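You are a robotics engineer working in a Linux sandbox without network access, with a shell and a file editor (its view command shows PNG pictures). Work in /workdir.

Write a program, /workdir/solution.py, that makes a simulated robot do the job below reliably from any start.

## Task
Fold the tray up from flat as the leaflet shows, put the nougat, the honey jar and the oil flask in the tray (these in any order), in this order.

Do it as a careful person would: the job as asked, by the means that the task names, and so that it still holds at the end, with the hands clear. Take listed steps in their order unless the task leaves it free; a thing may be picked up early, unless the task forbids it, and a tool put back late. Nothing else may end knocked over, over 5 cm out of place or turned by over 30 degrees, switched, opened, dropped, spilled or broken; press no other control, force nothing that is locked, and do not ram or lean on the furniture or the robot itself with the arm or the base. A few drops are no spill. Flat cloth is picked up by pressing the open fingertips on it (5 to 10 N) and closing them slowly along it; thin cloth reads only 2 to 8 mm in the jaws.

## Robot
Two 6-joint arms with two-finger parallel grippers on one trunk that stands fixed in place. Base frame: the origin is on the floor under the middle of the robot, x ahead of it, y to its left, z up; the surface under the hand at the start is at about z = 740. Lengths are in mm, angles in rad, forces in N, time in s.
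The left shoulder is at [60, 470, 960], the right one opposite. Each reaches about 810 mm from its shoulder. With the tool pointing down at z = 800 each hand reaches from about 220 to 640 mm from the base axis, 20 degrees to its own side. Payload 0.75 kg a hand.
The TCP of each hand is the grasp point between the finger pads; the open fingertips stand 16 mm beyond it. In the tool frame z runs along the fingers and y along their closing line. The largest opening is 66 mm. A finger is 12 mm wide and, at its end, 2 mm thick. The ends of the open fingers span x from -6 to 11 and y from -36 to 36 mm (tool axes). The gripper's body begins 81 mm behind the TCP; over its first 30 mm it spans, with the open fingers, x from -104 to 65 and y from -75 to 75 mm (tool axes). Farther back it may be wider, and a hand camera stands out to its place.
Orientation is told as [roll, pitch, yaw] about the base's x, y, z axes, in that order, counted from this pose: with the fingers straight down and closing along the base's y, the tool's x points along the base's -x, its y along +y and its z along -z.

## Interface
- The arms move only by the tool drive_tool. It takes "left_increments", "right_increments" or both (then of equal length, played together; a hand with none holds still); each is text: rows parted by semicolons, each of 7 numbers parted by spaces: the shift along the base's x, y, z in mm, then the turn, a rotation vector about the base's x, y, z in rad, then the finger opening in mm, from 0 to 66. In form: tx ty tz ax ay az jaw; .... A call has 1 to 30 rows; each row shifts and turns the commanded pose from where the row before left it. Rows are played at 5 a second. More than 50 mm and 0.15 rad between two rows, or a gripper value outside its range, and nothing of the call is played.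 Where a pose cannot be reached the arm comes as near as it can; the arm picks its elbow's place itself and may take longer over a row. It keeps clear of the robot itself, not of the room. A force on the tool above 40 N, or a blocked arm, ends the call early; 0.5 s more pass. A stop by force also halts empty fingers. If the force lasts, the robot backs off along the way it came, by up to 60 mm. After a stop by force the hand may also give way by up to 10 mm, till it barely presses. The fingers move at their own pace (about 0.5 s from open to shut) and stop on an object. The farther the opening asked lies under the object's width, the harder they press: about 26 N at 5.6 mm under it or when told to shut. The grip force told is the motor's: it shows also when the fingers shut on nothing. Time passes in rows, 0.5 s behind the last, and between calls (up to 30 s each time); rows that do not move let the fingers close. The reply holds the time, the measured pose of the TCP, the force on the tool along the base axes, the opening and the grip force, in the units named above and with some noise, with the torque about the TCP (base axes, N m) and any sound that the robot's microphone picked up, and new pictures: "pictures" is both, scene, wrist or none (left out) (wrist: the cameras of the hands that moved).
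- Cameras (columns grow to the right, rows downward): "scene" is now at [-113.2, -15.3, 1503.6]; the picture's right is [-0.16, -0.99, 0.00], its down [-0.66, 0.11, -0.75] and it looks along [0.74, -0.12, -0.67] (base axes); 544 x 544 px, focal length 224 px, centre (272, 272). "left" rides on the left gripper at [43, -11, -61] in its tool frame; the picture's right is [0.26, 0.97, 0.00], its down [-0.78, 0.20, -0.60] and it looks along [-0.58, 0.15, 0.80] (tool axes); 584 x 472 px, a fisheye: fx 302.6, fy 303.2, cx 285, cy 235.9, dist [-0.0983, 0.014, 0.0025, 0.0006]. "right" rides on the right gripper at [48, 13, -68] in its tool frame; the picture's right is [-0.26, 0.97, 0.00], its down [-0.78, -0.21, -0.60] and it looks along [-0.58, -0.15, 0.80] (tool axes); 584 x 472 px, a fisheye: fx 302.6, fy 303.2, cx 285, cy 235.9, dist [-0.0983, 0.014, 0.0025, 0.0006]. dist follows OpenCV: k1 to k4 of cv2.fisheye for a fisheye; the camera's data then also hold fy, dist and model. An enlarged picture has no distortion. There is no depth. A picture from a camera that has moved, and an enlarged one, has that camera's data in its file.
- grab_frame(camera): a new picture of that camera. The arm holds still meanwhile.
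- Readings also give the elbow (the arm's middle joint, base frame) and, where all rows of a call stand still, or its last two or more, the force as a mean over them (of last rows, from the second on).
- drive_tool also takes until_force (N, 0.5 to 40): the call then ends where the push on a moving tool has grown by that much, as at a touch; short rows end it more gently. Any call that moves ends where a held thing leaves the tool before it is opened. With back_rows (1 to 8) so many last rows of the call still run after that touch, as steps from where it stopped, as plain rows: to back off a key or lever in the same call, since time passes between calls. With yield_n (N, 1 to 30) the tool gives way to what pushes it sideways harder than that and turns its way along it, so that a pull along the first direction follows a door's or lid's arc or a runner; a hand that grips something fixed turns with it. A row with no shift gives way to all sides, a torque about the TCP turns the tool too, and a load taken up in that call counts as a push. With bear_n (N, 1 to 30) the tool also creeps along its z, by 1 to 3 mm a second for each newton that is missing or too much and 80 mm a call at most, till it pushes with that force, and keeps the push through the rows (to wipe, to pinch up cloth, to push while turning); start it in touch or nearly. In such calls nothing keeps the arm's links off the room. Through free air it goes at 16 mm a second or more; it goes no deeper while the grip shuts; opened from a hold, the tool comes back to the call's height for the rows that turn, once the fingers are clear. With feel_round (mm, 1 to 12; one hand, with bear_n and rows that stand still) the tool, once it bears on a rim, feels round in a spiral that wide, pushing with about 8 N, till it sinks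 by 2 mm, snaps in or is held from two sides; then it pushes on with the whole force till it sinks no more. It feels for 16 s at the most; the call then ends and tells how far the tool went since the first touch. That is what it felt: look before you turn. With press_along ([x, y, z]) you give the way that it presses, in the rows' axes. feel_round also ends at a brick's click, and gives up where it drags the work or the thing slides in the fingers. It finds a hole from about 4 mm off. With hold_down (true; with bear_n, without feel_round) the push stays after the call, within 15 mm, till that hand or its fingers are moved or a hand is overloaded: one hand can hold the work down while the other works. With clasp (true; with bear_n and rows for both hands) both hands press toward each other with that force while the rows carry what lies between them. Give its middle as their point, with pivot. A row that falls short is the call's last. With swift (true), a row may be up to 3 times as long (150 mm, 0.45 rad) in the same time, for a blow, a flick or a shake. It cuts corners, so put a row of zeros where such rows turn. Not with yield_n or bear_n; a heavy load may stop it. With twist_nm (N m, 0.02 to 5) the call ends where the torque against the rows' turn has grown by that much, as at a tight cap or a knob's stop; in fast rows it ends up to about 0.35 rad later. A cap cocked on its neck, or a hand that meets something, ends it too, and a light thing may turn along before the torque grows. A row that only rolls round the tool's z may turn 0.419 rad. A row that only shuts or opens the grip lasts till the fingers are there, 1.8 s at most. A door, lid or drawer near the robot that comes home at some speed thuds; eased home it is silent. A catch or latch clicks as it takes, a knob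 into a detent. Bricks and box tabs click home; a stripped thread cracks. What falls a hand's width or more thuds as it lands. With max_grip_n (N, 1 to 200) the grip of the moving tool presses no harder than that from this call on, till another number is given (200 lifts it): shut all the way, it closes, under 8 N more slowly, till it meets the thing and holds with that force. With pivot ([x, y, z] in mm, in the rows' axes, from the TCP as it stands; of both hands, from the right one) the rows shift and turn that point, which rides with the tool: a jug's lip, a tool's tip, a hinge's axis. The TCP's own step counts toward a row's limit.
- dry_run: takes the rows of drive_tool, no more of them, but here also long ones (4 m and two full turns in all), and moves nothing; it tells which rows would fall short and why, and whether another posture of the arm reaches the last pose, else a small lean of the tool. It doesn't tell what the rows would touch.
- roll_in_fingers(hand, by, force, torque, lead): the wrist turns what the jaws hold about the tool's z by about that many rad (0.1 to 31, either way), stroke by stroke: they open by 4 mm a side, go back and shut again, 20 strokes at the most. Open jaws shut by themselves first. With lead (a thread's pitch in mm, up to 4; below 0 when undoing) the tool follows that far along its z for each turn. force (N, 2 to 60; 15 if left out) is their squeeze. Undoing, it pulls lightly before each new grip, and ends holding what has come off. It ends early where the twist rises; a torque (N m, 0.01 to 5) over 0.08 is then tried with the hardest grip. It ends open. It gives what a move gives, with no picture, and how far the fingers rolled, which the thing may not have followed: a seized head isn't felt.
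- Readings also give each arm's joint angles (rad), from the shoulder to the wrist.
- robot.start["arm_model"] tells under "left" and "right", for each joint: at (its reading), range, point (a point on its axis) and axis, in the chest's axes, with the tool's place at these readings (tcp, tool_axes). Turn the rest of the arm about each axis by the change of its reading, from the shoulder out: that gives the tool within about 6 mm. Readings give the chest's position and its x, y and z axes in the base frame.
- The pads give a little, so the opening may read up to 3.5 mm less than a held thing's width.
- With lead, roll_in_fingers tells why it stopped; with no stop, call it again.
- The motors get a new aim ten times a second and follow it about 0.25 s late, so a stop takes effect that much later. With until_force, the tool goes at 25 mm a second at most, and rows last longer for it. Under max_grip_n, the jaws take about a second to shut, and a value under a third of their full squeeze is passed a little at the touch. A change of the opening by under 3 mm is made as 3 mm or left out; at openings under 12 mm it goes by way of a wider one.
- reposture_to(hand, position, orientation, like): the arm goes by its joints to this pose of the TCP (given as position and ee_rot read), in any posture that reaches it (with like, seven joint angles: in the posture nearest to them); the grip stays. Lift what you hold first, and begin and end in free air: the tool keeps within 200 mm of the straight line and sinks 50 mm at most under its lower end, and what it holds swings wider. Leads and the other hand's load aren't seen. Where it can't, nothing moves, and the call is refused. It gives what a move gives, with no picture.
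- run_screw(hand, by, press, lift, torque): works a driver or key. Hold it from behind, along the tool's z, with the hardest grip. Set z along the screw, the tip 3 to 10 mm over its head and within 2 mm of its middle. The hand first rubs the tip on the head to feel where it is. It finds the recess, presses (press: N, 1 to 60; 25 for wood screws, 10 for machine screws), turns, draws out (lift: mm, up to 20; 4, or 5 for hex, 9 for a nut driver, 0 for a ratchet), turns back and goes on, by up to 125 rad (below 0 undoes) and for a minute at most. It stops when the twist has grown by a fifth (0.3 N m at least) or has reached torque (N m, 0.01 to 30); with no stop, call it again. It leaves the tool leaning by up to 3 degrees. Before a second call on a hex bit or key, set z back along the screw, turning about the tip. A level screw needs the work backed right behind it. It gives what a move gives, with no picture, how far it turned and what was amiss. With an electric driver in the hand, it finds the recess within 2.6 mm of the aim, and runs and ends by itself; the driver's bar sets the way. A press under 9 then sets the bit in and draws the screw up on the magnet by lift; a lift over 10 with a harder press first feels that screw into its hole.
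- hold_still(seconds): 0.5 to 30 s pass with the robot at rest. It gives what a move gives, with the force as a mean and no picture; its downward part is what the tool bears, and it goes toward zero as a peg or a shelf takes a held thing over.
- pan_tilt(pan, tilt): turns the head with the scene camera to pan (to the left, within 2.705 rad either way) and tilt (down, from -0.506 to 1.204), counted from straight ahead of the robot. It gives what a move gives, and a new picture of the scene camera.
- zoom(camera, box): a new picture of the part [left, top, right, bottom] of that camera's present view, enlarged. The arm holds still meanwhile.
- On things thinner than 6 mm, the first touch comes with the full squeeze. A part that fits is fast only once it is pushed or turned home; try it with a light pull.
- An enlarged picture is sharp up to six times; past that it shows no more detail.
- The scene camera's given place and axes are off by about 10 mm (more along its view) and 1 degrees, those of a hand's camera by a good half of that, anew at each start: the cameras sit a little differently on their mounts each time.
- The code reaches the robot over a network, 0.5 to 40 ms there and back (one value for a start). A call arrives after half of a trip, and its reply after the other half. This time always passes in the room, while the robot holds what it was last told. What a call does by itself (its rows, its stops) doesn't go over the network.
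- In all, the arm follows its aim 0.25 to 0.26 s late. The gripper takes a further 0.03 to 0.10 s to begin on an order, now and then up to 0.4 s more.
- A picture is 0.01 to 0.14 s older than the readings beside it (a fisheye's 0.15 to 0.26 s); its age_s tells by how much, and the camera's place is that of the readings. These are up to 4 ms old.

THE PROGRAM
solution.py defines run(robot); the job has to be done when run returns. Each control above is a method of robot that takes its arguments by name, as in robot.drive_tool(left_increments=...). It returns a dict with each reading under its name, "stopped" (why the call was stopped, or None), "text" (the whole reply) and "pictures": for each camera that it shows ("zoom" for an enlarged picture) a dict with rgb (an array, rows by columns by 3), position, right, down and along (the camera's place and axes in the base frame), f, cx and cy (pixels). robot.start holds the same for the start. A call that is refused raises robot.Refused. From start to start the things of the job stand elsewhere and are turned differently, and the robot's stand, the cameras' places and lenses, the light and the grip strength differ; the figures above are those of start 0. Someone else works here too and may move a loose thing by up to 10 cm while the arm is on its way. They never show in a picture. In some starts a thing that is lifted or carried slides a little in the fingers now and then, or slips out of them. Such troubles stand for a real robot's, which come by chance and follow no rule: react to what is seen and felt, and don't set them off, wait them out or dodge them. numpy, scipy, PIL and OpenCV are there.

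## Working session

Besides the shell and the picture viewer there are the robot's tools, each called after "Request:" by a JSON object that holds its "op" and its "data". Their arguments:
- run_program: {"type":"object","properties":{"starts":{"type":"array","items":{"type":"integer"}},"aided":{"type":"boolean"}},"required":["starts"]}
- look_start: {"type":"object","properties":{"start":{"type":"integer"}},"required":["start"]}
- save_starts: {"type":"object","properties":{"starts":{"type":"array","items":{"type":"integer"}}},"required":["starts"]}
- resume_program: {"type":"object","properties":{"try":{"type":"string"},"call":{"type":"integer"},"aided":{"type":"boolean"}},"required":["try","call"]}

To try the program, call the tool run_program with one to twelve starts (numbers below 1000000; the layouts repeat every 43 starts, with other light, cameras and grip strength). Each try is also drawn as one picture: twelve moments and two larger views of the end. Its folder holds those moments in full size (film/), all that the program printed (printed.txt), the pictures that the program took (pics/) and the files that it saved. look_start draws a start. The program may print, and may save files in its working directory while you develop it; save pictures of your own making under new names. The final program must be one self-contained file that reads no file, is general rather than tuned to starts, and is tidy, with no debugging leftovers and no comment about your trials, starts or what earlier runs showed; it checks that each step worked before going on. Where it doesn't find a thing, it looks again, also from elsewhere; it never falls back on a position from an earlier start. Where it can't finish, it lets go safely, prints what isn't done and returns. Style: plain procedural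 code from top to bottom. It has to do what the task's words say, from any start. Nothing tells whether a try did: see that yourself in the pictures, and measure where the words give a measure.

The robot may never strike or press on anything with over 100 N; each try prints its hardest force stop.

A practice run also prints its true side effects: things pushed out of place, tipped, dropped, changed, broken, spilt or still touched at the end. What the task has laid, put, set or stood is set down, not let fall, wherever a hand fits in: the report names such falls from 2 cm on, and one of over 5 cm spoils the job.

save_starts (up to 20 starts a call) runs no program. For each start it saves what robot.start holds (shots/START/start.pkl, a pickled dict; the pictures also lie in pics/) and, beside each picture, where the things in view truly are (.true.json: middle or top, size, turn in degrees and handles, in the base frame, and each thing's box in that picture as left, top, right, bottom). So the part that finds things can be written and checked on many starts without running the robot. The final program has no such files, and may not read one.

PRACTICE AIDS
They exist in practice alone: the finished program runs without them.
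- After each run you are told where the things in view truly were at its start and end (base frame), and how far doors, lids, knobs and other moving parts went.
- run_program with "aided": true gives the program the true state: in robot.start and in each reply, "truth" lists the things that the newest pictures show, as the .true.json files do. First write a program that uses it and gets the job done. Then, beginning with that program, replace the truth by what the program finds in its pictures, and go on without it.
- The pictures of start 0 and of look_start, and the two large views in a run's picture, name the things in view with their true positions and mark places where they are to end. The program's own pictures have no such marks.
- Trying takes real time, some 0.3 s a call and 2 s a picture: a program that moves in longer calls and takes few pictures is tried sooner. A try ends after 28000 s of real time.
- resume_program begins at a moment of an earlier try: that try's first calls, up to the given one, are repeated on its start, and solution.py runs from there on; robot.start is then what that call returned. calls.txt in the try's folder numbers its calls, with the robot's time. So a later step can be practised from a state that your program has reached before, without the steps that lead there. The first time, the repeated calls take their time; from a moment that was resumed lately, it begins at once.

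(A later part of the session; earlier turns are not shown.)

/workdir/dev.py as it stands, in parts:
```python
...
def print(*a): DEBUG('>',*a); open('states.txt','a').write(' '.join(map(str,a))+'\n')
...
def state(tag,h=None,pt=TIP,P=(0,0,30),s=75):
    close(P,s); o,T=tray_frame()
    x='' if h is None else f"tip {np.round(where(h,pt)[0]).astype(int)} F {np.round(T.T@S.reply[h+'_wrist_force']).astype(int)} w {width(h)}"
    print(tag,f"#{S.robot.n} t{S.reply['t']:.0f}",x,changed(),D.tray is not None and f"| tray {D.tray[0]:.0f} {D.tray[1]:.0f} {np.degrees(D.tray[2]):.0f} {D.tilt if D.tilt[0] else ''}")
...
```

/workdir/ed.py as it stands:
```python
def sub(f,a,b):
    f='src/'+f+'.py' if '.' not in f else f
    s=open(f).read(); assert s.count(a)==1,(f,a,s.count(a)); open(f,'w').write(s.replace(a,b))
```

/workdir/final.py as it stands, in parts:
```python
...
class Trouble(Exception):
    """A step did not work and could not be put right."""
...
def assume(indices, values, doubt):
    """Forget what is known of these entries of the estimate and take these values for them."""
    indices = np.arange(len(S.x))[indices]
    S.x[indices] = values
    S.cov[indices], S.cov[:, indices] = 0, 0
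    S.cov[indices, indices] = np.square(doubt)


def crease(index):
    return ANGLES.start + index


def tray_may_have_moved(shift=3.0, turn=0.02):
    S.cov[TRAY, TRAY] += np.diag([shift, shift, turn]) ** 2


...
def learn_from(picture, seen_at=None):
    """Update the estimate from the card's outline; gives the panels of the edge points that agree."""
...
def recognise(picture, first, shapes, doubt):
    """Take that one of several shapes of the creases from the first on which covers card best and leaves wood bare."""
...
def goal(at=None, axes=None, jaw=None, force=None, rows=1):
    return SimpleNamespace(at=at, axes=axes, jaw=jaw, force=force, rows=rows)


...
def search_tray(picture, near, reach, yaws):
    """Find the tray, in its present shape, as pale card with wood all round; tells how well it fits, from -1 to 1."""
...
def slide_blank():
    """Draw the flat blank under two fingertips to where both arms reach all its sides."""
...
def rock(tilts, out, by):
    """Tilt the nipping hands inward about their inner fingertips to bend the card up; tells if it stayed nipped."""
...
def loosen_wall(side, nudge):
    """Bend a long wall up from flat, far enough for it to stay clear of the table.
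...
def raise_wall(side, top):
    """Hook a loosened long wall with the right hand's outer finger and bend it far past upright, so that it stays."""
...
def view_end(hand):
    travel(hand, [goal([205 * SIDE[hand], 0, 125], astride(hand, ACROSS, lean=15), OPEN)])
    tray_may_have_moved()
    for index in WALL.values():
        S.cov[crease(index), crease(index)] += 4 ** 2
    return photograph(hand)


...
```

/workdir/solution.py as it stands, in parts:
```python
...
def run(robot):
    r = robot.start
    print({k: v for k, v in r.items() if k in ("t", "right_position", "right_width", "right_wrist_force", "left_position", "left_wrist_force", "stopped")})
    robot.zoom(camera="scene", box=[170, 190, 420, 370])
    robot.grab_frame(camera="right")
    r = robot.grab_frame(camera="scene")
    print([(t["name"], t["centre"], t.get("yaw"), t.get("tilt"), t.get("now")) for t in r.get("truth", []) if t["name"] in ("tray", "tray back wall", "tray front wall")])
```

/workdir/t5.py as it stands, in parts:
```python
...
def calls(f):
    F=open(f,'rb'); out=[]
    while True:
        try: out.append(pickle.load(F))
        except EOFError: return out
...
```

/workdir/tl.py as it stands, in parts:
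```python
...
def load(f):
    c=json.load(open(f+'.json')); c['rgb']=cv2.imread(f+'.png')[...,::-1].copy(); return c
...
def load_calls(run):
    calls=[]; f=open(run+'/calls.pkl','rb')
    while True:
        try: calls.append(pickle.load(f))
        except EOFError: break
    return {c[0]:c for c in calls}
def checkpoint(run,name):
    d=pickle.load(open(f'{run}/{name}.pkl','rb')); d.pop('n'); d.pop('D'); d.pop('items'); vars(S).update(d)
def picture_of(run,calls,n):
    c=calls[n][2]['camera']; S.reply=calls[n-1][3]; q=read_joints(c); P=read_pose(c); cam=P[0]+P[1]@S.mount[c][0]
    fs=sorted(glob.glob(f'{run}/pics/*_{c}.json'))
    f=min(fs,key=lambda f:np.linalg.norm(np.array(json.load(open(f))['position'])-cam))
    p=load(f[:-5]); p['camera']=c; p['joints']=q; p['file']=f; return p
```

```bash
cd /workdir && cat > t15.py <<'EOF'
exec(open('tl.py').read())
from multiprocessing import Pool
cv2.setNumThreads(1)
def wall_angle(picture, side):
    fits = []
    for angle in (12, 45, 80):
        assume([crease(WALL[side])], angle, 8)
        fits.append((*search_tray(picture, S.x[TRAY][:2], 110, S.x[TRAY][2] + np.radians(np.arange(-21, 22, 3))), angle))
    fit, place, angle = max(fits, key=lambda fit: fit[0])
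    S.info=[round(float(f[0]),2) for f in fits], (place-S.x[TRAY]).round(2)
    if (abs(place - S.x[TRAY]) > [6, 6, 0.05]).any():
        assume([crease(WALL[side])], angle, 8)
        assume(TRAY, place, [8, 8, 0.04])
        learn_from(picture)
    return recognise(picture, WALL[side], [80, 0, 14, 28, 42, 56], 6)[0]
def job(run):
    rng=np.random.default_rng(int(run[-2:])); calls=load_calls(run); out=[]
    for name,side in (('near',1),('near',-1),('walls',-1)):
        checkpoint(run,name); n=pickle.load(open(f'{run}/{name}.pkl','rb'))['n']
        k=max(i for i in calls if i<=n and calls[i][1]=='grab_frame')
        p=picture_of(run,calls,k); p=dict(p,rgb=p['rgb']*np.float32([1,1,S.blue[p['camera']]]))
        x,cov=S.x.copy(),S.cov.copy(); s=''
        for t in range(9):
            S.x,S.cov=x.copy(),cov.copy(); m=(0,7,12,20,20,30,40,60,90)[t]; a=rng.uniform(0,6.3)
            S.x[TRAY]+=[m*np.cos(a),m*np.sin(a),rng.uniform(-1,1)*m*0.004]; tray_may_have_moved()
            seen=wall_angle(p,side)
            ok=(abs(S.x[TRAY]-x[TRAY])<[4,4,.03]).all(); ok2=abs(seen-x[crease(WALL[side])])<8
            s+='.' if ok and ok2 else 'a' if ok else 'p' if ok2 else 'X'
            if t<1: s0=S.info
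        out.append(s+' %s %s'%s0)
    return run[-2:],out
with Pool(6) as P:
    for r,o in P.map(job,sorted(glob.glob('runs/101_start*'))): print(r,*o,sep=' | ')
EOF
time OMP_NUM_THREADS=1 OPENBLAS_NUM_THREADS=1 python3 t15.py
```

```text
43 | ......... [0.73, 0.73, 0.82] [-1.47  1.63  0.  ] | ......... [0.8, 0.75, 0.71] [-1.47  1.63  0.  ] | ......... [0.72, 0.71, 0.81] [3.98 3.73 0.  ]
44 | ......... [0.68, 0.68, 0.81] [ 1.79 -0.38  0.  ] | ......... [0.79, 0.75, 0.65] [-2.21 -0.38  0.  ] | ......... [0.7, 0.69, 0.8] [ 0.87 -1.36  0.  ]
45 | ......... [0.68, 0.69, 0.81] [-0.18  3.32  0.  ] | ......... [0.8, 0.77, 0.67] [-0.18 -0.68  0.  ] | ......... [0.73, 0.72, 0.83] [ 1.93 -0.47  0.  ]
46 | ......... [0.7, 0.7, 0.83] [-0.49 -0.12  0.  ] | ......... [0.82, 0.78, 0.66] [-0.49 -0.12  0.  ] | ......... [0.74, 0.74, 0.75] [ 2.36 -0.31  0.  ]
47 | ......... [0.7, 0.71, 0.85] [1.28 3.51 0.  ] | ......... [0.83, 0.79, 0.67] [-2.72 -0.49  0.  ] | ......... [0.76, 0.76, 0.83] [3.69 2.3  0.  ]
48 | ......... [0.7, 0.69, 0.78] [-2.4   2.06  0.  ] | ......... [0.78, 0.74, 0.61] [-2.4   2.06  0.  ] | ......... [0.7, 0.7, 0.78] [ 3.05 -0.05  0.  ]
49 | ......... [0.72, 0.72, 0.83] [-2.26  0.17  0.  ] | ......... [0.82, 0.78, 0.64] [-2.26  0.17  0.  ] | ......... [0.74, 0.74, 0.82] [4.26 2.16 0.  ]
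50 | ......... [0.67, 0.68, 0.8] [-0.96 -0.13  0.  ] | ......... [0.79, 0.76, 0.65] [-0.96 -0.13  0.  ] | ......... [0.71, 0.72, 0.79] [5.32 0.53 0.  ]
51 | ......... [0.71, 0.7, 0.8] [-1.74  2.35  0.  ] | ......... [0.79, 0.75, 0.65] [-1.74 -1.65  0.  ] | ......... [0.71, 0.71, 0.79] [ 0.28 -0.61  0.  ]
52 | ......... [0.7, 0.69, 0.8] [0.17 2.92 0.  ] | ......... [0.8, 0.76, 0.64] [-3.83 -1.08  0.  ] | ......... [0.73, 0.73, 0.79] [2.06 2.87 0.  ]
75 | ......... [0.72, 0.71, 0.81] [-1.45  1.84  0.  ] | ......... [0.8, 0.76, 0.61] [-1.45  1.84  0.  ] | ......... [0.73, 0.73, 0.79] [0.42 1.46 0.  ]
79 | ......... [0.72, 0.71, 0.78] [-0.05 -1.46  0.  ] | ......... [0.78, 0.74, 0.65] [-4.05 -1.46  0.  ] | ......... [0.71, 0.71, 0.8] [2.78 0.42 0.  ]
real	1m7.361s
user	2m9.003s
sys	0m4.114s
```

```bash
cd /workdir && python3 - <<'EOF'
from ed import sub
sub('f_walls','''def fold_wall(side, top):
    angle = 0
    for nudge in TILT_NUDGES:
        if angle > 9 or loosen_wall(side, nudge):
            raise_wall(side, top)
        angle = recognise(view_end(RIGHT), WALL[side], [80, 0, 14, 28, 42, 56], 6)[0]
        print('wall', round(angle))
        if angle > 66:
            return
''','''def wall_angle(side):
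    """The angle at which a long wall is seen to stand; a tray that has been pushed away is found and slid back."""
    picture, fits = view_end(RIGHT), []
    for angle in (12, 45, 80):
        assume([crease(WALL[side])], angle, 8)
        fits.append((*search_tray(picture, S.x[TRAY][:2], 110, S.x[TRAY][2] + np.arange(-7, 8) * 0.05), angle))
    fit, place, angle = max(fits, key=lambda fit: fit[0])
    if fit < 0.35:
        raise Trouble("the tray is not to be seen")
    if (abs(place - S.x[TRAY]) > [8, 8, 0.07]).any():
        assume([crease(WALL[side])], angle, 8)
        assume(TRAY, place, [8, 8, 0.04])
        learn_from(picture)
    angle = recognise(picture, WALL[side], [80, 0, 14, 28, 42, 56], 6)[0]
    if (abs(S.x[TRAY] - BENCH) > [28, 35, 0.13]).any():
        slide_blank()
    state('wall %d' % angle)
    return angle


def fold_wall(side, top):
    angle = 0
    for nudge in TILT_NUDGES:
        if angle < 9:
            loosen_wall(side, nudge)
            angle = wall_angle(side)
        if angle >= 9:
            raise_wall(side, top)
            angle = wall_angle(side)
        if angle > 66:
            return
''')
sub('f_walls','''    held = nip(LEFT, out, edge, -4) and nip(RIGHT, out, edge, 1)
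    if held:
''','''    if nip(LEFT, out, edge, -4) and nip(RIGHT, out, edge, 1):
''')
sub('f_walls','''        held = nip(LEFT, out, edge, 1) and rock({LEFT: 1, RIGHT: -3}, out, 24)
''','''        if nip(LEFT, out, edge, 1):
            rock({LEFT: 1, RIGHT: -3}, out, 24)
''')
sub('f_walls','''goal(force=[0, 0, -16], rows=2)''','''goal(force=[0, 0, -10], rows=2)''')
sub('f_walls','''    assume([crease(WALL[side])], 17, 5)
    state('loose %s' % held)
    return held
''','''    state('loose')
''')
sub('f_walls','''    """Draw the flat blank under two fingertips to where both arms reach all its sides."""
    across = 0 if abs(S.x[TRAY][0] - BENCH[0]) < 65 else 93 * np.sign(S.x[TRAY][0] - BENCH[0])
''','''    """Draw the blank by its flat ends, under two fingertips, to where both arms reach all its sides."""
    beyond = S.x[TRAY][0] - BENCH[0]
    across = 93 * np.sign(beyond) if abs(beyond) > 65 and S.x[crease(WALL[1])] < 5 else 0
''')
EOF
cat > solution.py <<'EOF'
def jar(robot):
    r = robot.grab_frame(camera="scene")
    return [(t["centre"], t.get("tilt")) for t in r.get("truth", []) if "honey" in t["name"]]
def go(robot, rows, **o):
    r = robot.drive_tool(left_increments="; ".join(" ".join("%.4f" % v for v in row) for row in rows), **o)
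    print(r["t"], r["left_position"], r["left_width"], r["left_gripper_force"], r["stopped"], jar(robot))
    return r
def run(robot):
    go(robot, [[0, 0, -4, 0, 0, 0, 66]] * 4)
    r = go(robot, [[0, 0, 0, 0, 0, 0, 61]] * 2 + [[0, 0, 0, 0, 0, 0, 0]] * 8, max_grip_n=25)
    w = r["left_width"] - 5
    go(robot, [[0, 0, 0, 0, 0, 0, w]] * 2)
    go(robot, [[0, 0, 10, 0, 0, 0, w]] * 4)
    r = go(robot, [[0, 16, 0.5, 0, 0, 0.033, w]] * 16)
    for k in range(3):
        robot.hold_still(seconds=1)
        print(jar(robot))
EOF
```

```text
(no output)
```

Request:
{"op": "resume_program", "data": {"try": "102_start60", "call": 73, "aided": true}}

```text
start 60: the program ran to its end; ended at 106 s after 16 calls; force stops 0; side effects: wg honey is still touched; picture: runs/115_start60/film.png
truly, at the start (base frame, mm): tray middle [493.0, -35.0, 741.0], turned -81.0 degrees; nougat middle [569.0, 284.0, 756.0], turned 102.0 degrees; tray inside top [497.0, -34.0, 743.0], turned -81.0 degrees; honey jar middle [395.0, 232.0, 772.0], turned -172.0 degrees; oil flask middle [534.0, -334.0, 803.0], turned -11.0 degrees; tray front wall middle [401.0, -50.0, 741.0], turned to 0.0 degrees (shut 90.0, open 0.0); tray right front ear middle [425.0, -192.0, 741.0], turned to 0.0 degrees (shut 90.0, open 0.0); tray left front ear middle [379.0, 93.0, 741.0], turned to 0.0 degrees (shut 90.0, open 0.0); tray left inner wall middle [460.0, 167.0, 741.0], turned to 0.0 degrees (shut 90.0, open 0.0); tray left wall top middle [464.0, 138.0, 741.0], turned to 0.0 degrees (shut 90.0, open 0.0); tray left outer wall middle [469.0, 108.0, 741.0], turned to 0.0 degrees (shut 90.0, open 0.0); tray right outer wall middle [516.0, -178.0, 741.0], turned to 0.0 degrees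 (shut 90.0, open 0.0); tray right wall top middle [521.0, -207.0, 741.0], turned to 0.0 degrees (shut 90.0, open 0.0); tray right inner wall middle [526.0, -236.0, 741.0], turned to 0.0 degrees (shut 90.0, open 0.0); tray left back ear middle [560.0, 123.0, 741.0], turned to 0.0 degrees (shut 90.0, open 0.0); tray back wall middle [585.0, -20.0, 741.0], turned to 0.0 degrees (shut 90.0, open 0.0)
truly, at the end (base frame, mm): tray middle [493.0, -35.0, 741.0], turned -81.0 degrees; nougat middle [569.0, 284.0, 756.0], turned 102.0 degrees; tray inside top [497.0, -34.0, 743.0], turned -81.0 degrees; honey jar middle [391.0, 488.0, 778.0], turned -168.0 degrees; oil flask middle [533.0, -494.0, 803.0], turned -26.0 degrees; tray left inner wall middle [460.0, 167.0, 741.0], turned to 0.0 degrees (shut 90.0, open 0.0); tray left wall top middle [464.0, 138.0, 741.0], turned to 0.0 degrees (shut 90.0, open 0.0); tray left outer wall middle [469.0, 108.0, 741.0], turned to 0.0 degrees (shut 90.0, open 0.0); tray left front ear middle [379.0, 93.0, 741.0], turned to 0.0 degrees (shut 90.0, open 0.0); tray left back ear middle [560.0, 123.0, 741.0], turned to 0.0 degrees (shut 90.0, open 0.0); tray right front ear middle [425.0, -192.0, 741.0], turned to 0.0 degrees (shut 90.0, open 0.0)
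truly, parts that move: tray front wall turns from 90 (shut) to 0 (open) degrees: 0 at the start, 0 to 0 on the way, 0 at the end; tray right front ear turns from 90 (shut) to 0 (open) degrees: 0 at the start, 0 to 0 on the way, 0 at the end; tray left front ear turns from 90 (shut) to 0 (open) degrees: 0 at the start, 0 to 0 on the way, 0 at the end; tray left inner wall turns from 90 (shut) to 0 (open) degrees: 0 at the start, 0 to 0 on the way, 0 at the end; tray left wall top turns from 90 (shut) to 0 (open) degrees: 0 at the start, 0 to 0 on the way, 0 at the end; tray left outer wall turns from 90 (shut) to 0 (open) degrees: 0 at the start, 0 to 0 on the way, 0 at the end; tray right outer wall turns from 90 (shut) to 0 (open) degrees: 0 at the start, 0 to 0 on the way, 0 at the end; tray right wall top turns from 90 (shut) to 0 (open) degrees: 0 at the start, 0 to 0 on the way, 0 at the end
92.0 [397.8, 237.6, 774.7] 66.0 0.0 None [([395.0, 232.0, 772.0], 0)]
94.8 [399.2, 236.5, 774.6] 51.0 21.2 None [([394.0, 231.0, 773.0], 0)]
95.8 [399.2, 236.5, 774.5] 51.0 20.5 None [([394.0, 231.0, 773.0], 0)]
97.1 [391.7, 241.5, 800.3] 51.0 21.4 None [([388.0, 237.0, 798.0], 2)]
100.9 [396.2, 490.6, 815.5] 47.0 4.2 None [([391.0, 488.0, 778.0], 0)]
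[([391.0, 488.0, 778.0], 0)]
[([391.0, 488.0, 778.0], 0)]
[([391.0, 488.0, 778.0], 0)]
```

```bash
cd /workdir; ls; ls src; wc -l src/*; cat src/h_carry.py
```

```text
__pycache__
dev.py
ed.py
exp.py
exp_full.py
exp_right.py
exp_stages.py
fin.sh
final.py
lg.sh
mk.sh
mont.py
old
ortho.py
pics
runs
shots
show.sh
solution.py
src
start0
summ.py
t1.py
t10.py
t11.py
t12.py
t13.py
t14.py
t15.py
t2.py
t3.py
t4.py
t5.py
t6.py
t7.py
t8.py
t9.py
tl.py
tmp
a_geometry.py
b_estimate.py
c_arms.py
d_survey.py
e_items.py
f_walls.py
g_ends.py
h_carry.py
i_run.py
  127 src/a_geometry.py
  303 src/b_estimate.py
  246 src/c_arms.py
  114 src/d_survey.py
  125 src/e_items.py
  242 src/f_walls.py
  285 src/g_ends.py
  283 src/h_carry.py
   46 src/i_run.py
 1771 total


# ---------------------------------------------------------------- carrying the three things

GRIPPER = np.array([(x, y, -97) for x in np.linspace(-104, 60, 7) for y in np.linspace(-75, 75, 6)] + [(70, 0, -70)]
                   + [(x * (5 + back / 5), y * (36 + back * 0.46), -back)
                      for x in (1, -1) for y in (1, -1) for back in range(0, 81, 16)])
AIR = 185


def footprint(item):
    return item.height / 2 + 8 if item.lying else item.radius


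def gap_to_others(item, points):
    """How far the nearest of these points stays from the other two things."""
    return min(np.maximum(np.linalg.norm(points[:, :2] - other.at, axis=1) - footprint(other),
                          points[:, 2] - other.height).min() for other in ITEMS if other is not item)


def crowding(item, at, axes):
    """A cost for how near the open gripper comes to anything else, with its fingertips at this pose."""
    points = at + GRIPPER @ axes.T
    gaps = [gap_to_others(item, points), (on_map(S.room, points) + 0.3 * points[:, 2]).min(),
            np.maximum(points[:, 0] - 185, points[:, 2] - 100).min()]
    if S.x[crease(WALL[1])] > 45:
        from_walls = abs((abs(in_tray(points)) - [114, HALF_WIDTH]).max(1))
        gaps.append(np.maximum(from_walls, points[:, 2] - 55).min())
    return np.maximum(0, 20 - np.array(gaps)).sum() / 4


def heading(hand, at):
    x, y = at[:2] - S.arm[hand].points[1][:2]
    return np.degrees(np.arctan2(y, x))


def grips(item, leans):
    """The ways to take an item, as hand, yaw and lean, the best first."""
    ways, at = [], np.r_[item.at, item.hold]
    yaws = [(yaw, 0) for yaw in range(-120, 121, 15)]
    if item is NOUGAT:
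        yaws = [(item.turn + half + askew, abs(askew) / 5) for half in (-180, 0) for askew in (0, -10, 10, -20, 20)]
    for hand in HANDS:
        for yaw, cost in yaws:
            ways += [(cost + abs(lean - 8) / 10 + abs(yaw - heading(hand, at)) / 90 - SIDE[hand] * at[1] / 100
                      + crowding(item, at, pointing(yaw, lean)), hand, yaw, lean) for lean in leans if abs(yaw) < 150]
    return [way[1:] for way in sorted(ways)]


def in_the_way(item, at, spare=0):
    """Whether an item at this place is where the blank is yet to slide, or where the hands work while they fold."""
    gaps = [(abs(in_tray(at, tray)) - [232, 120]).max() for tray in np.linspace(S.x[TRAY], BENCH, 8)]
    return min(gaps) < item.margin + spare or (abs(in_tray(at, BENCH)) - spare < [440, item.berth]).all()


def parking_places(item, hand, lean):
    """Free places beside the bench, as cost, place and yaw."""
    for x in range(340, 601, 20):
        for y in (465, 490, 515, 540):
            at = np.array([x, y * SIDE[hand], item.hold], float)
            if on_map(S.room, at)[0] > item.radius + 35 and not in_the_way(item, at, 20):
                gap = gap_to_others(item, at[None] * [1, 1, 0]) - item.radius
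                cost = np.linalg.norm(at[:2] - item.at) / 200 + abs(y - 490) / 50 + max(0, 90 - gap) / 10
                yield cost + crowding(item, at, pointing(0, lean)), at, 0


def tray_places(item, hand, lean):
    """Free places in the tray, as cost, place and yaw; the fingers close across the tray."""
    (origin, turn), yaw = tray_frame(), np.degrees(S.x[TRAY][2]) - 90 - 90 * SIDE[hand]
    for u in np.arange(-72, 73, 9):
        for v in (0, -12, 12):
            at = origin * [1, 1, 0] + turn @ [u, v, item.hold + CARD]
            gap = gap_to_others(item, at[None] * [1, 1, 0]) - item.radius
            if abs(u) + item.radius < 100 and gap > 3:
                cost = abs(u - item.slot) / 20 + abs(v) / 6 + max(0, 10 - gap)
                yield cost + crowding(item, at, pointing(yaw, lean)), at, yaw


def follows(hand, poses):
    """Whether an arm takes all these poses, each a place, a yaw and a lean, without straightening its wrist."""
    return all(abs(yaw) < 170 and reaches(hand, np.array(at), pointing(yaw, lean), TIP, TABLE, 0.2)
               for *at, yaw, lean in poses)


def plan_righting(item):
    """How to take a toppled item across its waist and stand it up, or else lay it down where that can be done.

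    A way is the hand's yaw from the item's top, its first and last lean, and its last yaw toward its own side.
    """
    standing = ((0, -40, 50, 90), (180, 42, -48, -90))
    turning = [(half, lean, lean, half - 90) for half in (0, 180) for lean in (0, 25)]
    for ways, most in ((standing, 1), (turning, np.inf)):
        plans = []
        for hand in HANDS:
            for half, lean, last_lean, outward in ways:
                yaw, last_yaw = (item.turn + half + 180) % 360 - 180, outward * SIDE[hand]
                grip = [0, 0, item.radius] + 9 * pointing(yaw, lean)[:, 2]
                start = np.r_[item.at, 0] + grip
                crowd = crowding(item, start, pointing(yaw, lean))
                if crowd > most or not follows(hand, [(*start, yaw, lean), (*item.at, AIR, yaw, lean / 3)]):
                    continue
                for cost, place, _ in sorted(parking_places(item, hand, 0), key=lambda way: way[0])[:12]:
                    place[2] = item.waist - 6 if ways is standing else grip[2]
                    track = np.linspace([*start[:2], 90, yaw, lean], [*place[:2], 90, last_yaw, last_lean], 9)
                    if follows(hand, [*track, (*place, last_yaw, last_lean)]):
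                        plans.append(SimpleNamespace(hand=hand, grip=grip, yaw=yaw, lean=lean, place=place,
                                                     last_yaw=last_yaw, last_lean=last_lean,
                                                     cost=cost + crowd + abs(last_yaw - yaw) / 180))
                        break
        if plans:
            return min(plans, key=lambda plan: plan.cost)
    return None


def plan_move(item, places):
    """The best way to take an item that lets the same hand set it down on one of these places."""
    def in_reach(hand, at, yaw, lean):
        return all(reaches(hand, np.r_[at[:2], z], pointing(yaw, lean), TIP, TABLE) for z in (item.hold, AIR))

    if item.lying:
        return plan_righting(item)
    for hand, yaw, lean in grips(item, (15, 25) if places is tray_places else range(-10, 51, 10)):
        if in_reach(hand, item.at, yaw, lean):
            for _, place, last_yaw in sorted(places(item, hand, lean), key=lambda way: way[0])[:25]:
                if in_reach(hand, place, last_yaw, lean):
                    return SimpleNamespace(hand=hand, grip=np.array([0, 0, item.hold]), yaw=yaw, lean=lean, place=place,
                                           last_yaw=last_yaw, last_lean=lean)
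    return None


def swing(hand, at, yaw, lean, step):
    """Move a hand to a place, turning it by way of straight ahead and never through its wrist's stop."""
    start, axes = aimed(hand, frame=TABLE)
    first_yaw = np.degrees(np.arctan2(-axes[0, 1], axes[1, 1]))
    first_lean = np.degrees(np.arctan2(axes[:, 2] @ about(2, first_yaw)[:, 0], -axes[2, 2]))
    poses = np.linspace([*start, first_yaw, first_lean], [*at, yaw, lean], 5)[1:]
    return travel(hand, [goal(pose[:3], pointing(*pose[3:])) for pose in poses], TIP, step, TABLE)


def lookout(item, plan):
    """The place, yaw and lean from which a hand's camera shows all of an item."""
    if not item.lying:
        return np.r_[item.at, item.height + 22], plan.yaw, plan.lean
    yaw = heading(plan.hand, item.at)
    return np.r_[item.at, AIR] - 60 * about(2, yaw)[:, 0], yaw, 15


def approach(item, places):
    """Bring a hand over an item until its camera shows it where it was expected; gives the plan for moving it."""
    hand = None
    for _ in range(4):
        plan, planned = plan_move(item, places), SimpleNamespace(**vars(item))
        if not plan or hand == OTHER[plan.hand]:
            return None
        hand, (hover, yaw, lean) = plan.hand, lookout(item, plan)
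        swing(hand, np.r_[hover[:2], AIR], yaw, lean, 30)
        for _ in range(3):
            expected, (hover, yaw, lean) = item.at, lookout(item, plan)
            arrive(hand, hover, pointing(yaw, lean), TIP, 3, TABLE)
            seen = spot(photograph(hand), item, np.linalg.norm(MAP - item.at, axis=2) < 150, (item.lying,))
            turned = abs((item.turn - planned.turn + 90) % 180 - 90) > 8
            if not seen or turned or np.linalg.norm(item.at - planned.at) > 25:
                break
            if np.linalg.norm(item.at - expected) < 5:
                return plan
        rise(hand, AIR, frame=TABLE)
        if not seen:
            break
    return None


def holds(hand, item):
    return 0.62 * item.width < width(hand) < item.width + 14 and grip_force(hand) > 1


def take(item, plan):
    hand, at, axes = plan.hand, np.r_[item.at, 0] + plan.grip, pointing(plan.yaw, plan.lean)
    if item.lying:
        swing(hand, np.r_[at[:2], AIR], plan.yaw, plan.lean / 3, 30)
    arrive(hand, np.r_[at[:2], 75 if item.lying else item.height + 8], axes, TIP, 1.5, TABLE)
    travel(hand, [goal(at)], TIP, 6, TABLE)
    if felt(hand)[2] > 10 or where(hand, frame=TABLE)[0][2] > at[2] + 12:
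        return False
    arrive(hand, at, axes, TIP, 2, TABLE)
    work(hand, [goal(jaw=item.width + 9, rows=2), goal(jaw=0, rows=8)], max_grip_n=item.grip)
    for _ in range(8):
        before = width(hand)
        wait()
        if before - width(hand) < 0.4:
            break
    settle(hand, free=True)
    state('took g%.1f' % grip_force(hand), hand)
    return holds(hand, item)


def headroom(item, at):
    """How high a carried item has to pass over a place."""
    tops = [other.height for other in ITEMS
            if other is not item and np.linalg.norm(at - other.at) < footprint(other) + 85]
    if S.x[crease(WALL[1])] > 45 and (abs(in_tray(at)) < [200, 150]).all():
        tops.append(WALL_HEIGHT + 18)
    return 22 + max(tops + [CARD])


def stand_down(hand, place, axes):
    """Lower what a hand holds till it is felt to stand, and take the push off it."""
    travel(hand, [goal(place + [0, 0, 14])], TIP, 8, TABLE)
    for above in range(8, -9, -2):
        if felt(hand)[2] > 7:
            break
        travel(hand, [goal(place + [0, 0, above], axes)], TIP, 4, TABLE)
    if felt(hand)[2] > 12:
        travel(hand, [goal(aimed(hand, frame=TABLE)[0] + [0, 0, (felt(hand)[2] - 10) / 3])], TIP, 4, TABLE)


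def carry(item, plan):
    """Take a held item to its place, no higher than the way there asks, and stand it down."""
    hand, start = plan.hand, where(plan.hand, frame=TABLE)[0]
    place = plan.place + [0, 0, start[2] - plan.grip[2]]
    track = np.linspace([*start[:2], plan.yaw, plan.lean], [*place[:2], plan.last_yaw, plan.last_lean], 30)
    heights = np.maximum.accumulate([headroom(item, at) for at in track[:, :2]]) + (place if item.lying else start)[2]
    first = 0
    for last in sorted({max(0, np.argmax(heights > heights[0]) - 1), 29} - {0}):
        for index, within in ((first, 6), (last, 2 if last == 29 else 12)):
            at, (yaw, lean) = np.r_[track[index, :2], heights[last]], track[index, 2:]
            if holds(hand, item):
                swing(hand, at, yaw, lean, 16 if index == last else 10)
            if holds(hand, item):
                arrive(hand, at, pointing(yaw, lean), TIP, within, TABLE)
        first = last
    if holds(hand, item):
        stand_down(hand, place, pointing(plan.last_yaw, plan.last_lean))
    state('set %s' % holds(hand, item), hand)


def move_item(item, places):
    """Move an item to one of these places; the next survey shows whether it got there."""
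    plan = approach(item, places)
    DEBUG('plan', item.name, plan)
    if plan:
        if take(item, plan):
            S.carrying = plan
            carry(item, plan)
            S.carrying = None
        travel(plan.hand, [goal(jaw=item.width + 16, rows=4)], max_grip_n=200)
        rise(plan.hand, AIR, frame=TABLE)


def clear_bench():
    for _ in range(14):
        survey()
        crowd = [item for item in ITEMS if item.lying or in_the_way(item, item.at)]
        if not crowd:
            return
        for item in crowd[::-1]:
            if plan_move(item, parking_places):
                move_item(item, parking_places)
                break
    raise Trouble("the %s is in the way of folding" % crowd[0].name)


def bring_to_bench():
    for _ in range(4):
        slide_blank()
        calibrate(LOW_LOOKS[:1])
        clear_bench()
        if (abs(S.x[TRAY] - BENCH) < [18, 18, 0.07]).all():
            return
    raise Trouble("the flat tray does not slide to where it can be folded")


def is_packed(item):
    return (abs(in_tray(item.at)) < [98, 54]).all()


def fill_tray():
    for _ in range(16):
        survey()
        item = next((item for item in ITEMS if not is_packed(item)), None)
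        if item is None:
            return
        move_item(item, tray_places if plan_move(item, tray_places) else parking_places)
    raise Trouble("the %s is not in the tray" % item.name)
```

```bash
cd /workdir; cat src/e_items.py; cat src/i_run.py
```

```text
# ---------------------------------------------------------------- finding the three things

# Each colour's ranges of log(green / red), log(blue / green) and log(red), all less those of the table's wood.
COLOURS = {"wood": ((-0.15, 0.14), (-0.25, 0.25), (-9, 9)), "light": ((0.1, 9), (-0.1, 9), (0.1, 9)),
           "dark": ((0.2, 9), (0.15, 9), (-9, -0.2)), "gold": ((0, 0.15), (-9, -0.27), (-9, 9)),
           "amber": ((-0.22, 0), (-9, -0.3), (-9, 9)), "green": ((0.16, 9), (-9, -0.05), (-9, 0.3)),
           "red": ((-9, -0.25), (0.1, 9), (-9, 9))}


def rounds(*rings):
    """Points on level circles, each given by its radius and height."""
    return np.array([about(2, turn) @ [radius, 0, z] for radius, z in rings for turn in range(0, 360, 15)])


def oblongs(*rings):
    """The corners of level rectangles, each given by its half length, half width and height."""
    return np.array([(a * x, b * y, z) for x, y, z in rings for a in (1, -1) for b in (1, -1)], float)


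NOUGAT = SimpleNamespace(
    name="nougat", height=32, radius=34, width=46, hold=9, grip=4.5, margin=55, berth=195, side=1, slot=63,
    turns=range(0, 180, 4), lying=False, waist=None,
    parts=((("red",), [oblongs((10.5, 5.5, 31)) + [0, y, 0] for y in (16.5, -16.5)]),
           (("light", "red"), [oblongs((25, 19, 0), (29, 18, 5), (24, 23, 5), (29, 18, 27), (24, 23, 27),
                                               (25, 19, 32))])))
JAR = SimpleNamespace(
    name="honey jar", height=65, radius=26, width=52, hold=30, grip=25, margin=80, berth=235, side=1, slot=-9,
    turns=[0], lying=False, waist=43,
    parts=((("gold",), [rounds((25, 65), (25, 56))]), (("gold", "amber"), [rounds((26, 2), (26, 50), (25, 65))])))
FLASK = SimpleNamespace(
    name="oil flask", height=127, radius=20, width=39, hold=46, grip=25, margin=115, berth=300, side=-1, slot=-72,
    turns=[0], lying=False, waist=56,
    parts=((("green",), [rounds((19.5, 2), (19.5, 78), (9, 104))]), (("dark",), [rounds((10, 112), (10, 127))])))
ITEMS = (NOUGAT, JAR, FLASK)


def shows(picture, *colours):
    """Where a picture shows one of these colours."""
    if "hues" not in picture:
        red, green, blue = np.log(cv2.GaussianBlur(picture["rgb"].astype(np.float32), (0, 0), 1) + 6).transpose(2, 0, 1)
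        hues, wood = np.dstack([green - red, blue - green, red]), card_or_wood(picture["rgb"]) < 0
        picture["hues"] = hues - (np.median(hues[wood], 0) if wood.any() else 0)
    return np.any([cv2.inRange(picture["hues"], *zip(*COLOURS[colour])) for colour in colours], 0)


def shape_of(item, lying):
    """An item's parts and the turns to try; a toppled one has its top toward x and its waist over the origin."""
    if not lying:
        return item.parts, item.turns
    return [(colours, [(hull - [0, 0, item.waist]) @ about(1, 90).T + [0, 0, item.radius] for hull in hulls])
            for colours, hulls in item.parts], range(0, 360, 6)


def match(picture, item, lying, near, cell):
    """The best fit of an item's coloured parts within 20 cells of a place: its score up to 1, place and turn."""
    lens, half, size = camera_pose(picture)[0] - [*near, TABLE_Z], int(90 / cell), 2 * int(90 / cell) + 1
    grid = near + cell * np.dstack(np.mgrid[-half - 20:half + 21, -half - 20:half + 21])
    parts, turns = shape_of(item, lying)
    scores = np.zeros((len(turns), 41, 41))
    for colours, hulls in parts:
        height = np.mean([hull[:, 2].mean() for hull in hulls])
        seen = map_of(picture, shows(picture, *colours), height, grid)
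        for score, turn in zip(scores, turns):
            inside = np.zeros((size, size), np.float32)
            for hull in hulls:
                rays = hull @ about(2, turn).T - lens
                cells = (lens + rays * (height - lens[2]) / np.minimum(rays[:, 2:], -1))[:, 1::-1] / cell + half
                cv2.fillConvexPoly(inside, cv2.convexHull(np.round(cells * 8).astype(np.int32)), 1, shift=3)
            ring = cv2.dilate(inside, np.ones((2 * int(5 / cell) + 1,) * 2)) - inside
            score += cv2.matchTemplate(seen, inside / (inside.sum() + 1) - ring / (ring.sum() + 1), cv2.TM_CCORR)
    scores = cv2.GaussianBlur(scores.transpose(1, 2, 0).copy(), (0, 0), 1).reshape(41, 41, -1) / len(parts)
    row, column, turn = np.unravel_index(scores.argmax(), scores.shape)
    return SimpleNamespace(score=scores.max(), lying=lying, turn=turns[turn],
                           at=near + cell * (np.array([row, column]) - 20))


def spot(picture, item, allowed, postures=(False, True)):
    """Look for an item, upright or toppled, over the allowed cells; notes its place and tells whether it is there."""
    fits = [SimpleNamespace(score=0, lying=False)]
    for lying in postures if item.waist else (False,):
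        colours, hulls = shape_of(item, lying)[0][0]
        blobs = cv2.GaussianBlur(map_of(picture, shows(picture, *colours), hulls[0][:, 2].mean()), (0, 0), 4) * allowed
        for _ in range(3):
            near = MAP.reshape(-1, 2)[blobs.argmax()]
            if blobs.max() > 0.03:
                fits.append(match(picture, item, lying, near, 2))
            blobs[np.linalg.norm(MAP - near, axis=2) < 45] = 0
    best = max(fits, key=lambda fit: fit.score * (0.72 if fit.lying else 1))
    if best.score > 0.15 and picture["camera"] in HANDS:
        best = match(picture, item, best.lying, best.at, 1)
    DEBUG('spot', item.name, picture['camera'], {k: np.round(v * 1.0, 2).tolist() for k, v in vars(best).items()}, [round(float(max([0] + [f.score for f in fits[1:] if f.lying == l])), 2) for l in (0, 1)])
    if best.score > 0.22:
        item.at, item.turn, item.lying = best.at, best.turn, best.lying
    return best.score > 0.22


def map_room(pictures):
    """For each cell, how far it lies from the table's edges and from the large things that stand on it."""
    bare = np.any([map_of(picture, shows(picture, "wood")) > 0.5 for picture in pictures], 0)
    u, v = np.abs(in_tray(MAP)).transpose(2, 0, 1)
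    bare = (bare | (u < 245) & (v < 135) | (MAP[..., 0] < 330)).astype(np.uint8)
    disc = cv2.getStructuringElement(cv2.MORPH_ELLIPSE, (23, 23))
    bare = cv2.morphologyEx(cv2.medianBlur(bare, 5), cv2.MORPH_CLOSE, disc)
    return CELL * (cv2.distanceTransform(bare, cv2.DIST_L2, 5) - cv2.distanceTransform(1 - bare, cv2.DIST_L2, 5))


def survey():
    """Find the three things with the head camera; for those it misses, look again from the hands."""
    stand_by(*HANDS)
    follow_tray()
    pictures = [enlarged((230, 760), ys) for ys in ((-60, 640), (-640, 60))]
    S.room = map_room(pictures)
    table = (abs(MAP[..., 0] - 490) < 300) & (abs(MAP[..., 1]) < 640) & (S.room > -40)
    missing = [item for item in ITEMS if not any(spot(picture, item, table) for picture in pictures[::item.side])]
    for x, y in ((380, 300), (380, 80), (500, 300), (330, 450)):
        for hand in HANDS:
            if missing:
                travel(hand, [goal([x, y * SIDE[hand], 230], pointing(-30 * SIDE[hand], 15))], frame=TABLE)
                picture = photograph(hand)
                missing = [item for item in missing if not spot(picture, item, table)]
                stand_by(hand)
    if missing:
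        raise Trouble("the %s is not to be seen" % missing[0].name)


# ---------------------------------------------------------------- the job

def fold_tray():
    """Fold the blank in the leaflet's order: the long walls, the four ears, then each end with its tabs."""
    stand_by(*HANDS)
    find_blank()
    learn_mounts()
    calibrate(HIGH_LOOKS)
    clear_bench()
    bring_to_bench()
    calibrate(LOW_LOOKS[1:])
    fold_wall(1, 156)
    fold_wall(-1, 130)
    for hand in HANDS:
        fold_ears(hand)
    clear_bench()
    for hand in HANDS:
        close_end(hand)


def give_up():
    """Stand down what is carried, stop pressing, open the jaws and take both hands up."""
    for hand in HANDS:
        settle(hand)
        if S.carrying and S.carrying.hand == hand:
            at, axes = aimed(hand, frame=TABLE)
            stand_down(hand, np.r_[at[:2], S.carrying.place[2]], axes)
        let_go(hand)
    stand_by(*HANDS)


def run(robot):
    S.robot, S.reply, S.head = robot, robot.start, robot.start["pictures"]["scene"]
    start_arms()
    start_estimate()
    undone = "the tray is not folded, and the three things are not in it"
    try:
        fold_tray()
        undone = "the tray is folded, but not all three things are in it"
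        fill_tray()
        print("Done: the tray is folded, and the nougat, the honey jar and the oil flask are in it.")
    except (Trouble, robot.Refused) as trouble:
        print("Not done: %s (%s)." % (undone, trouble))
        give_up()
```

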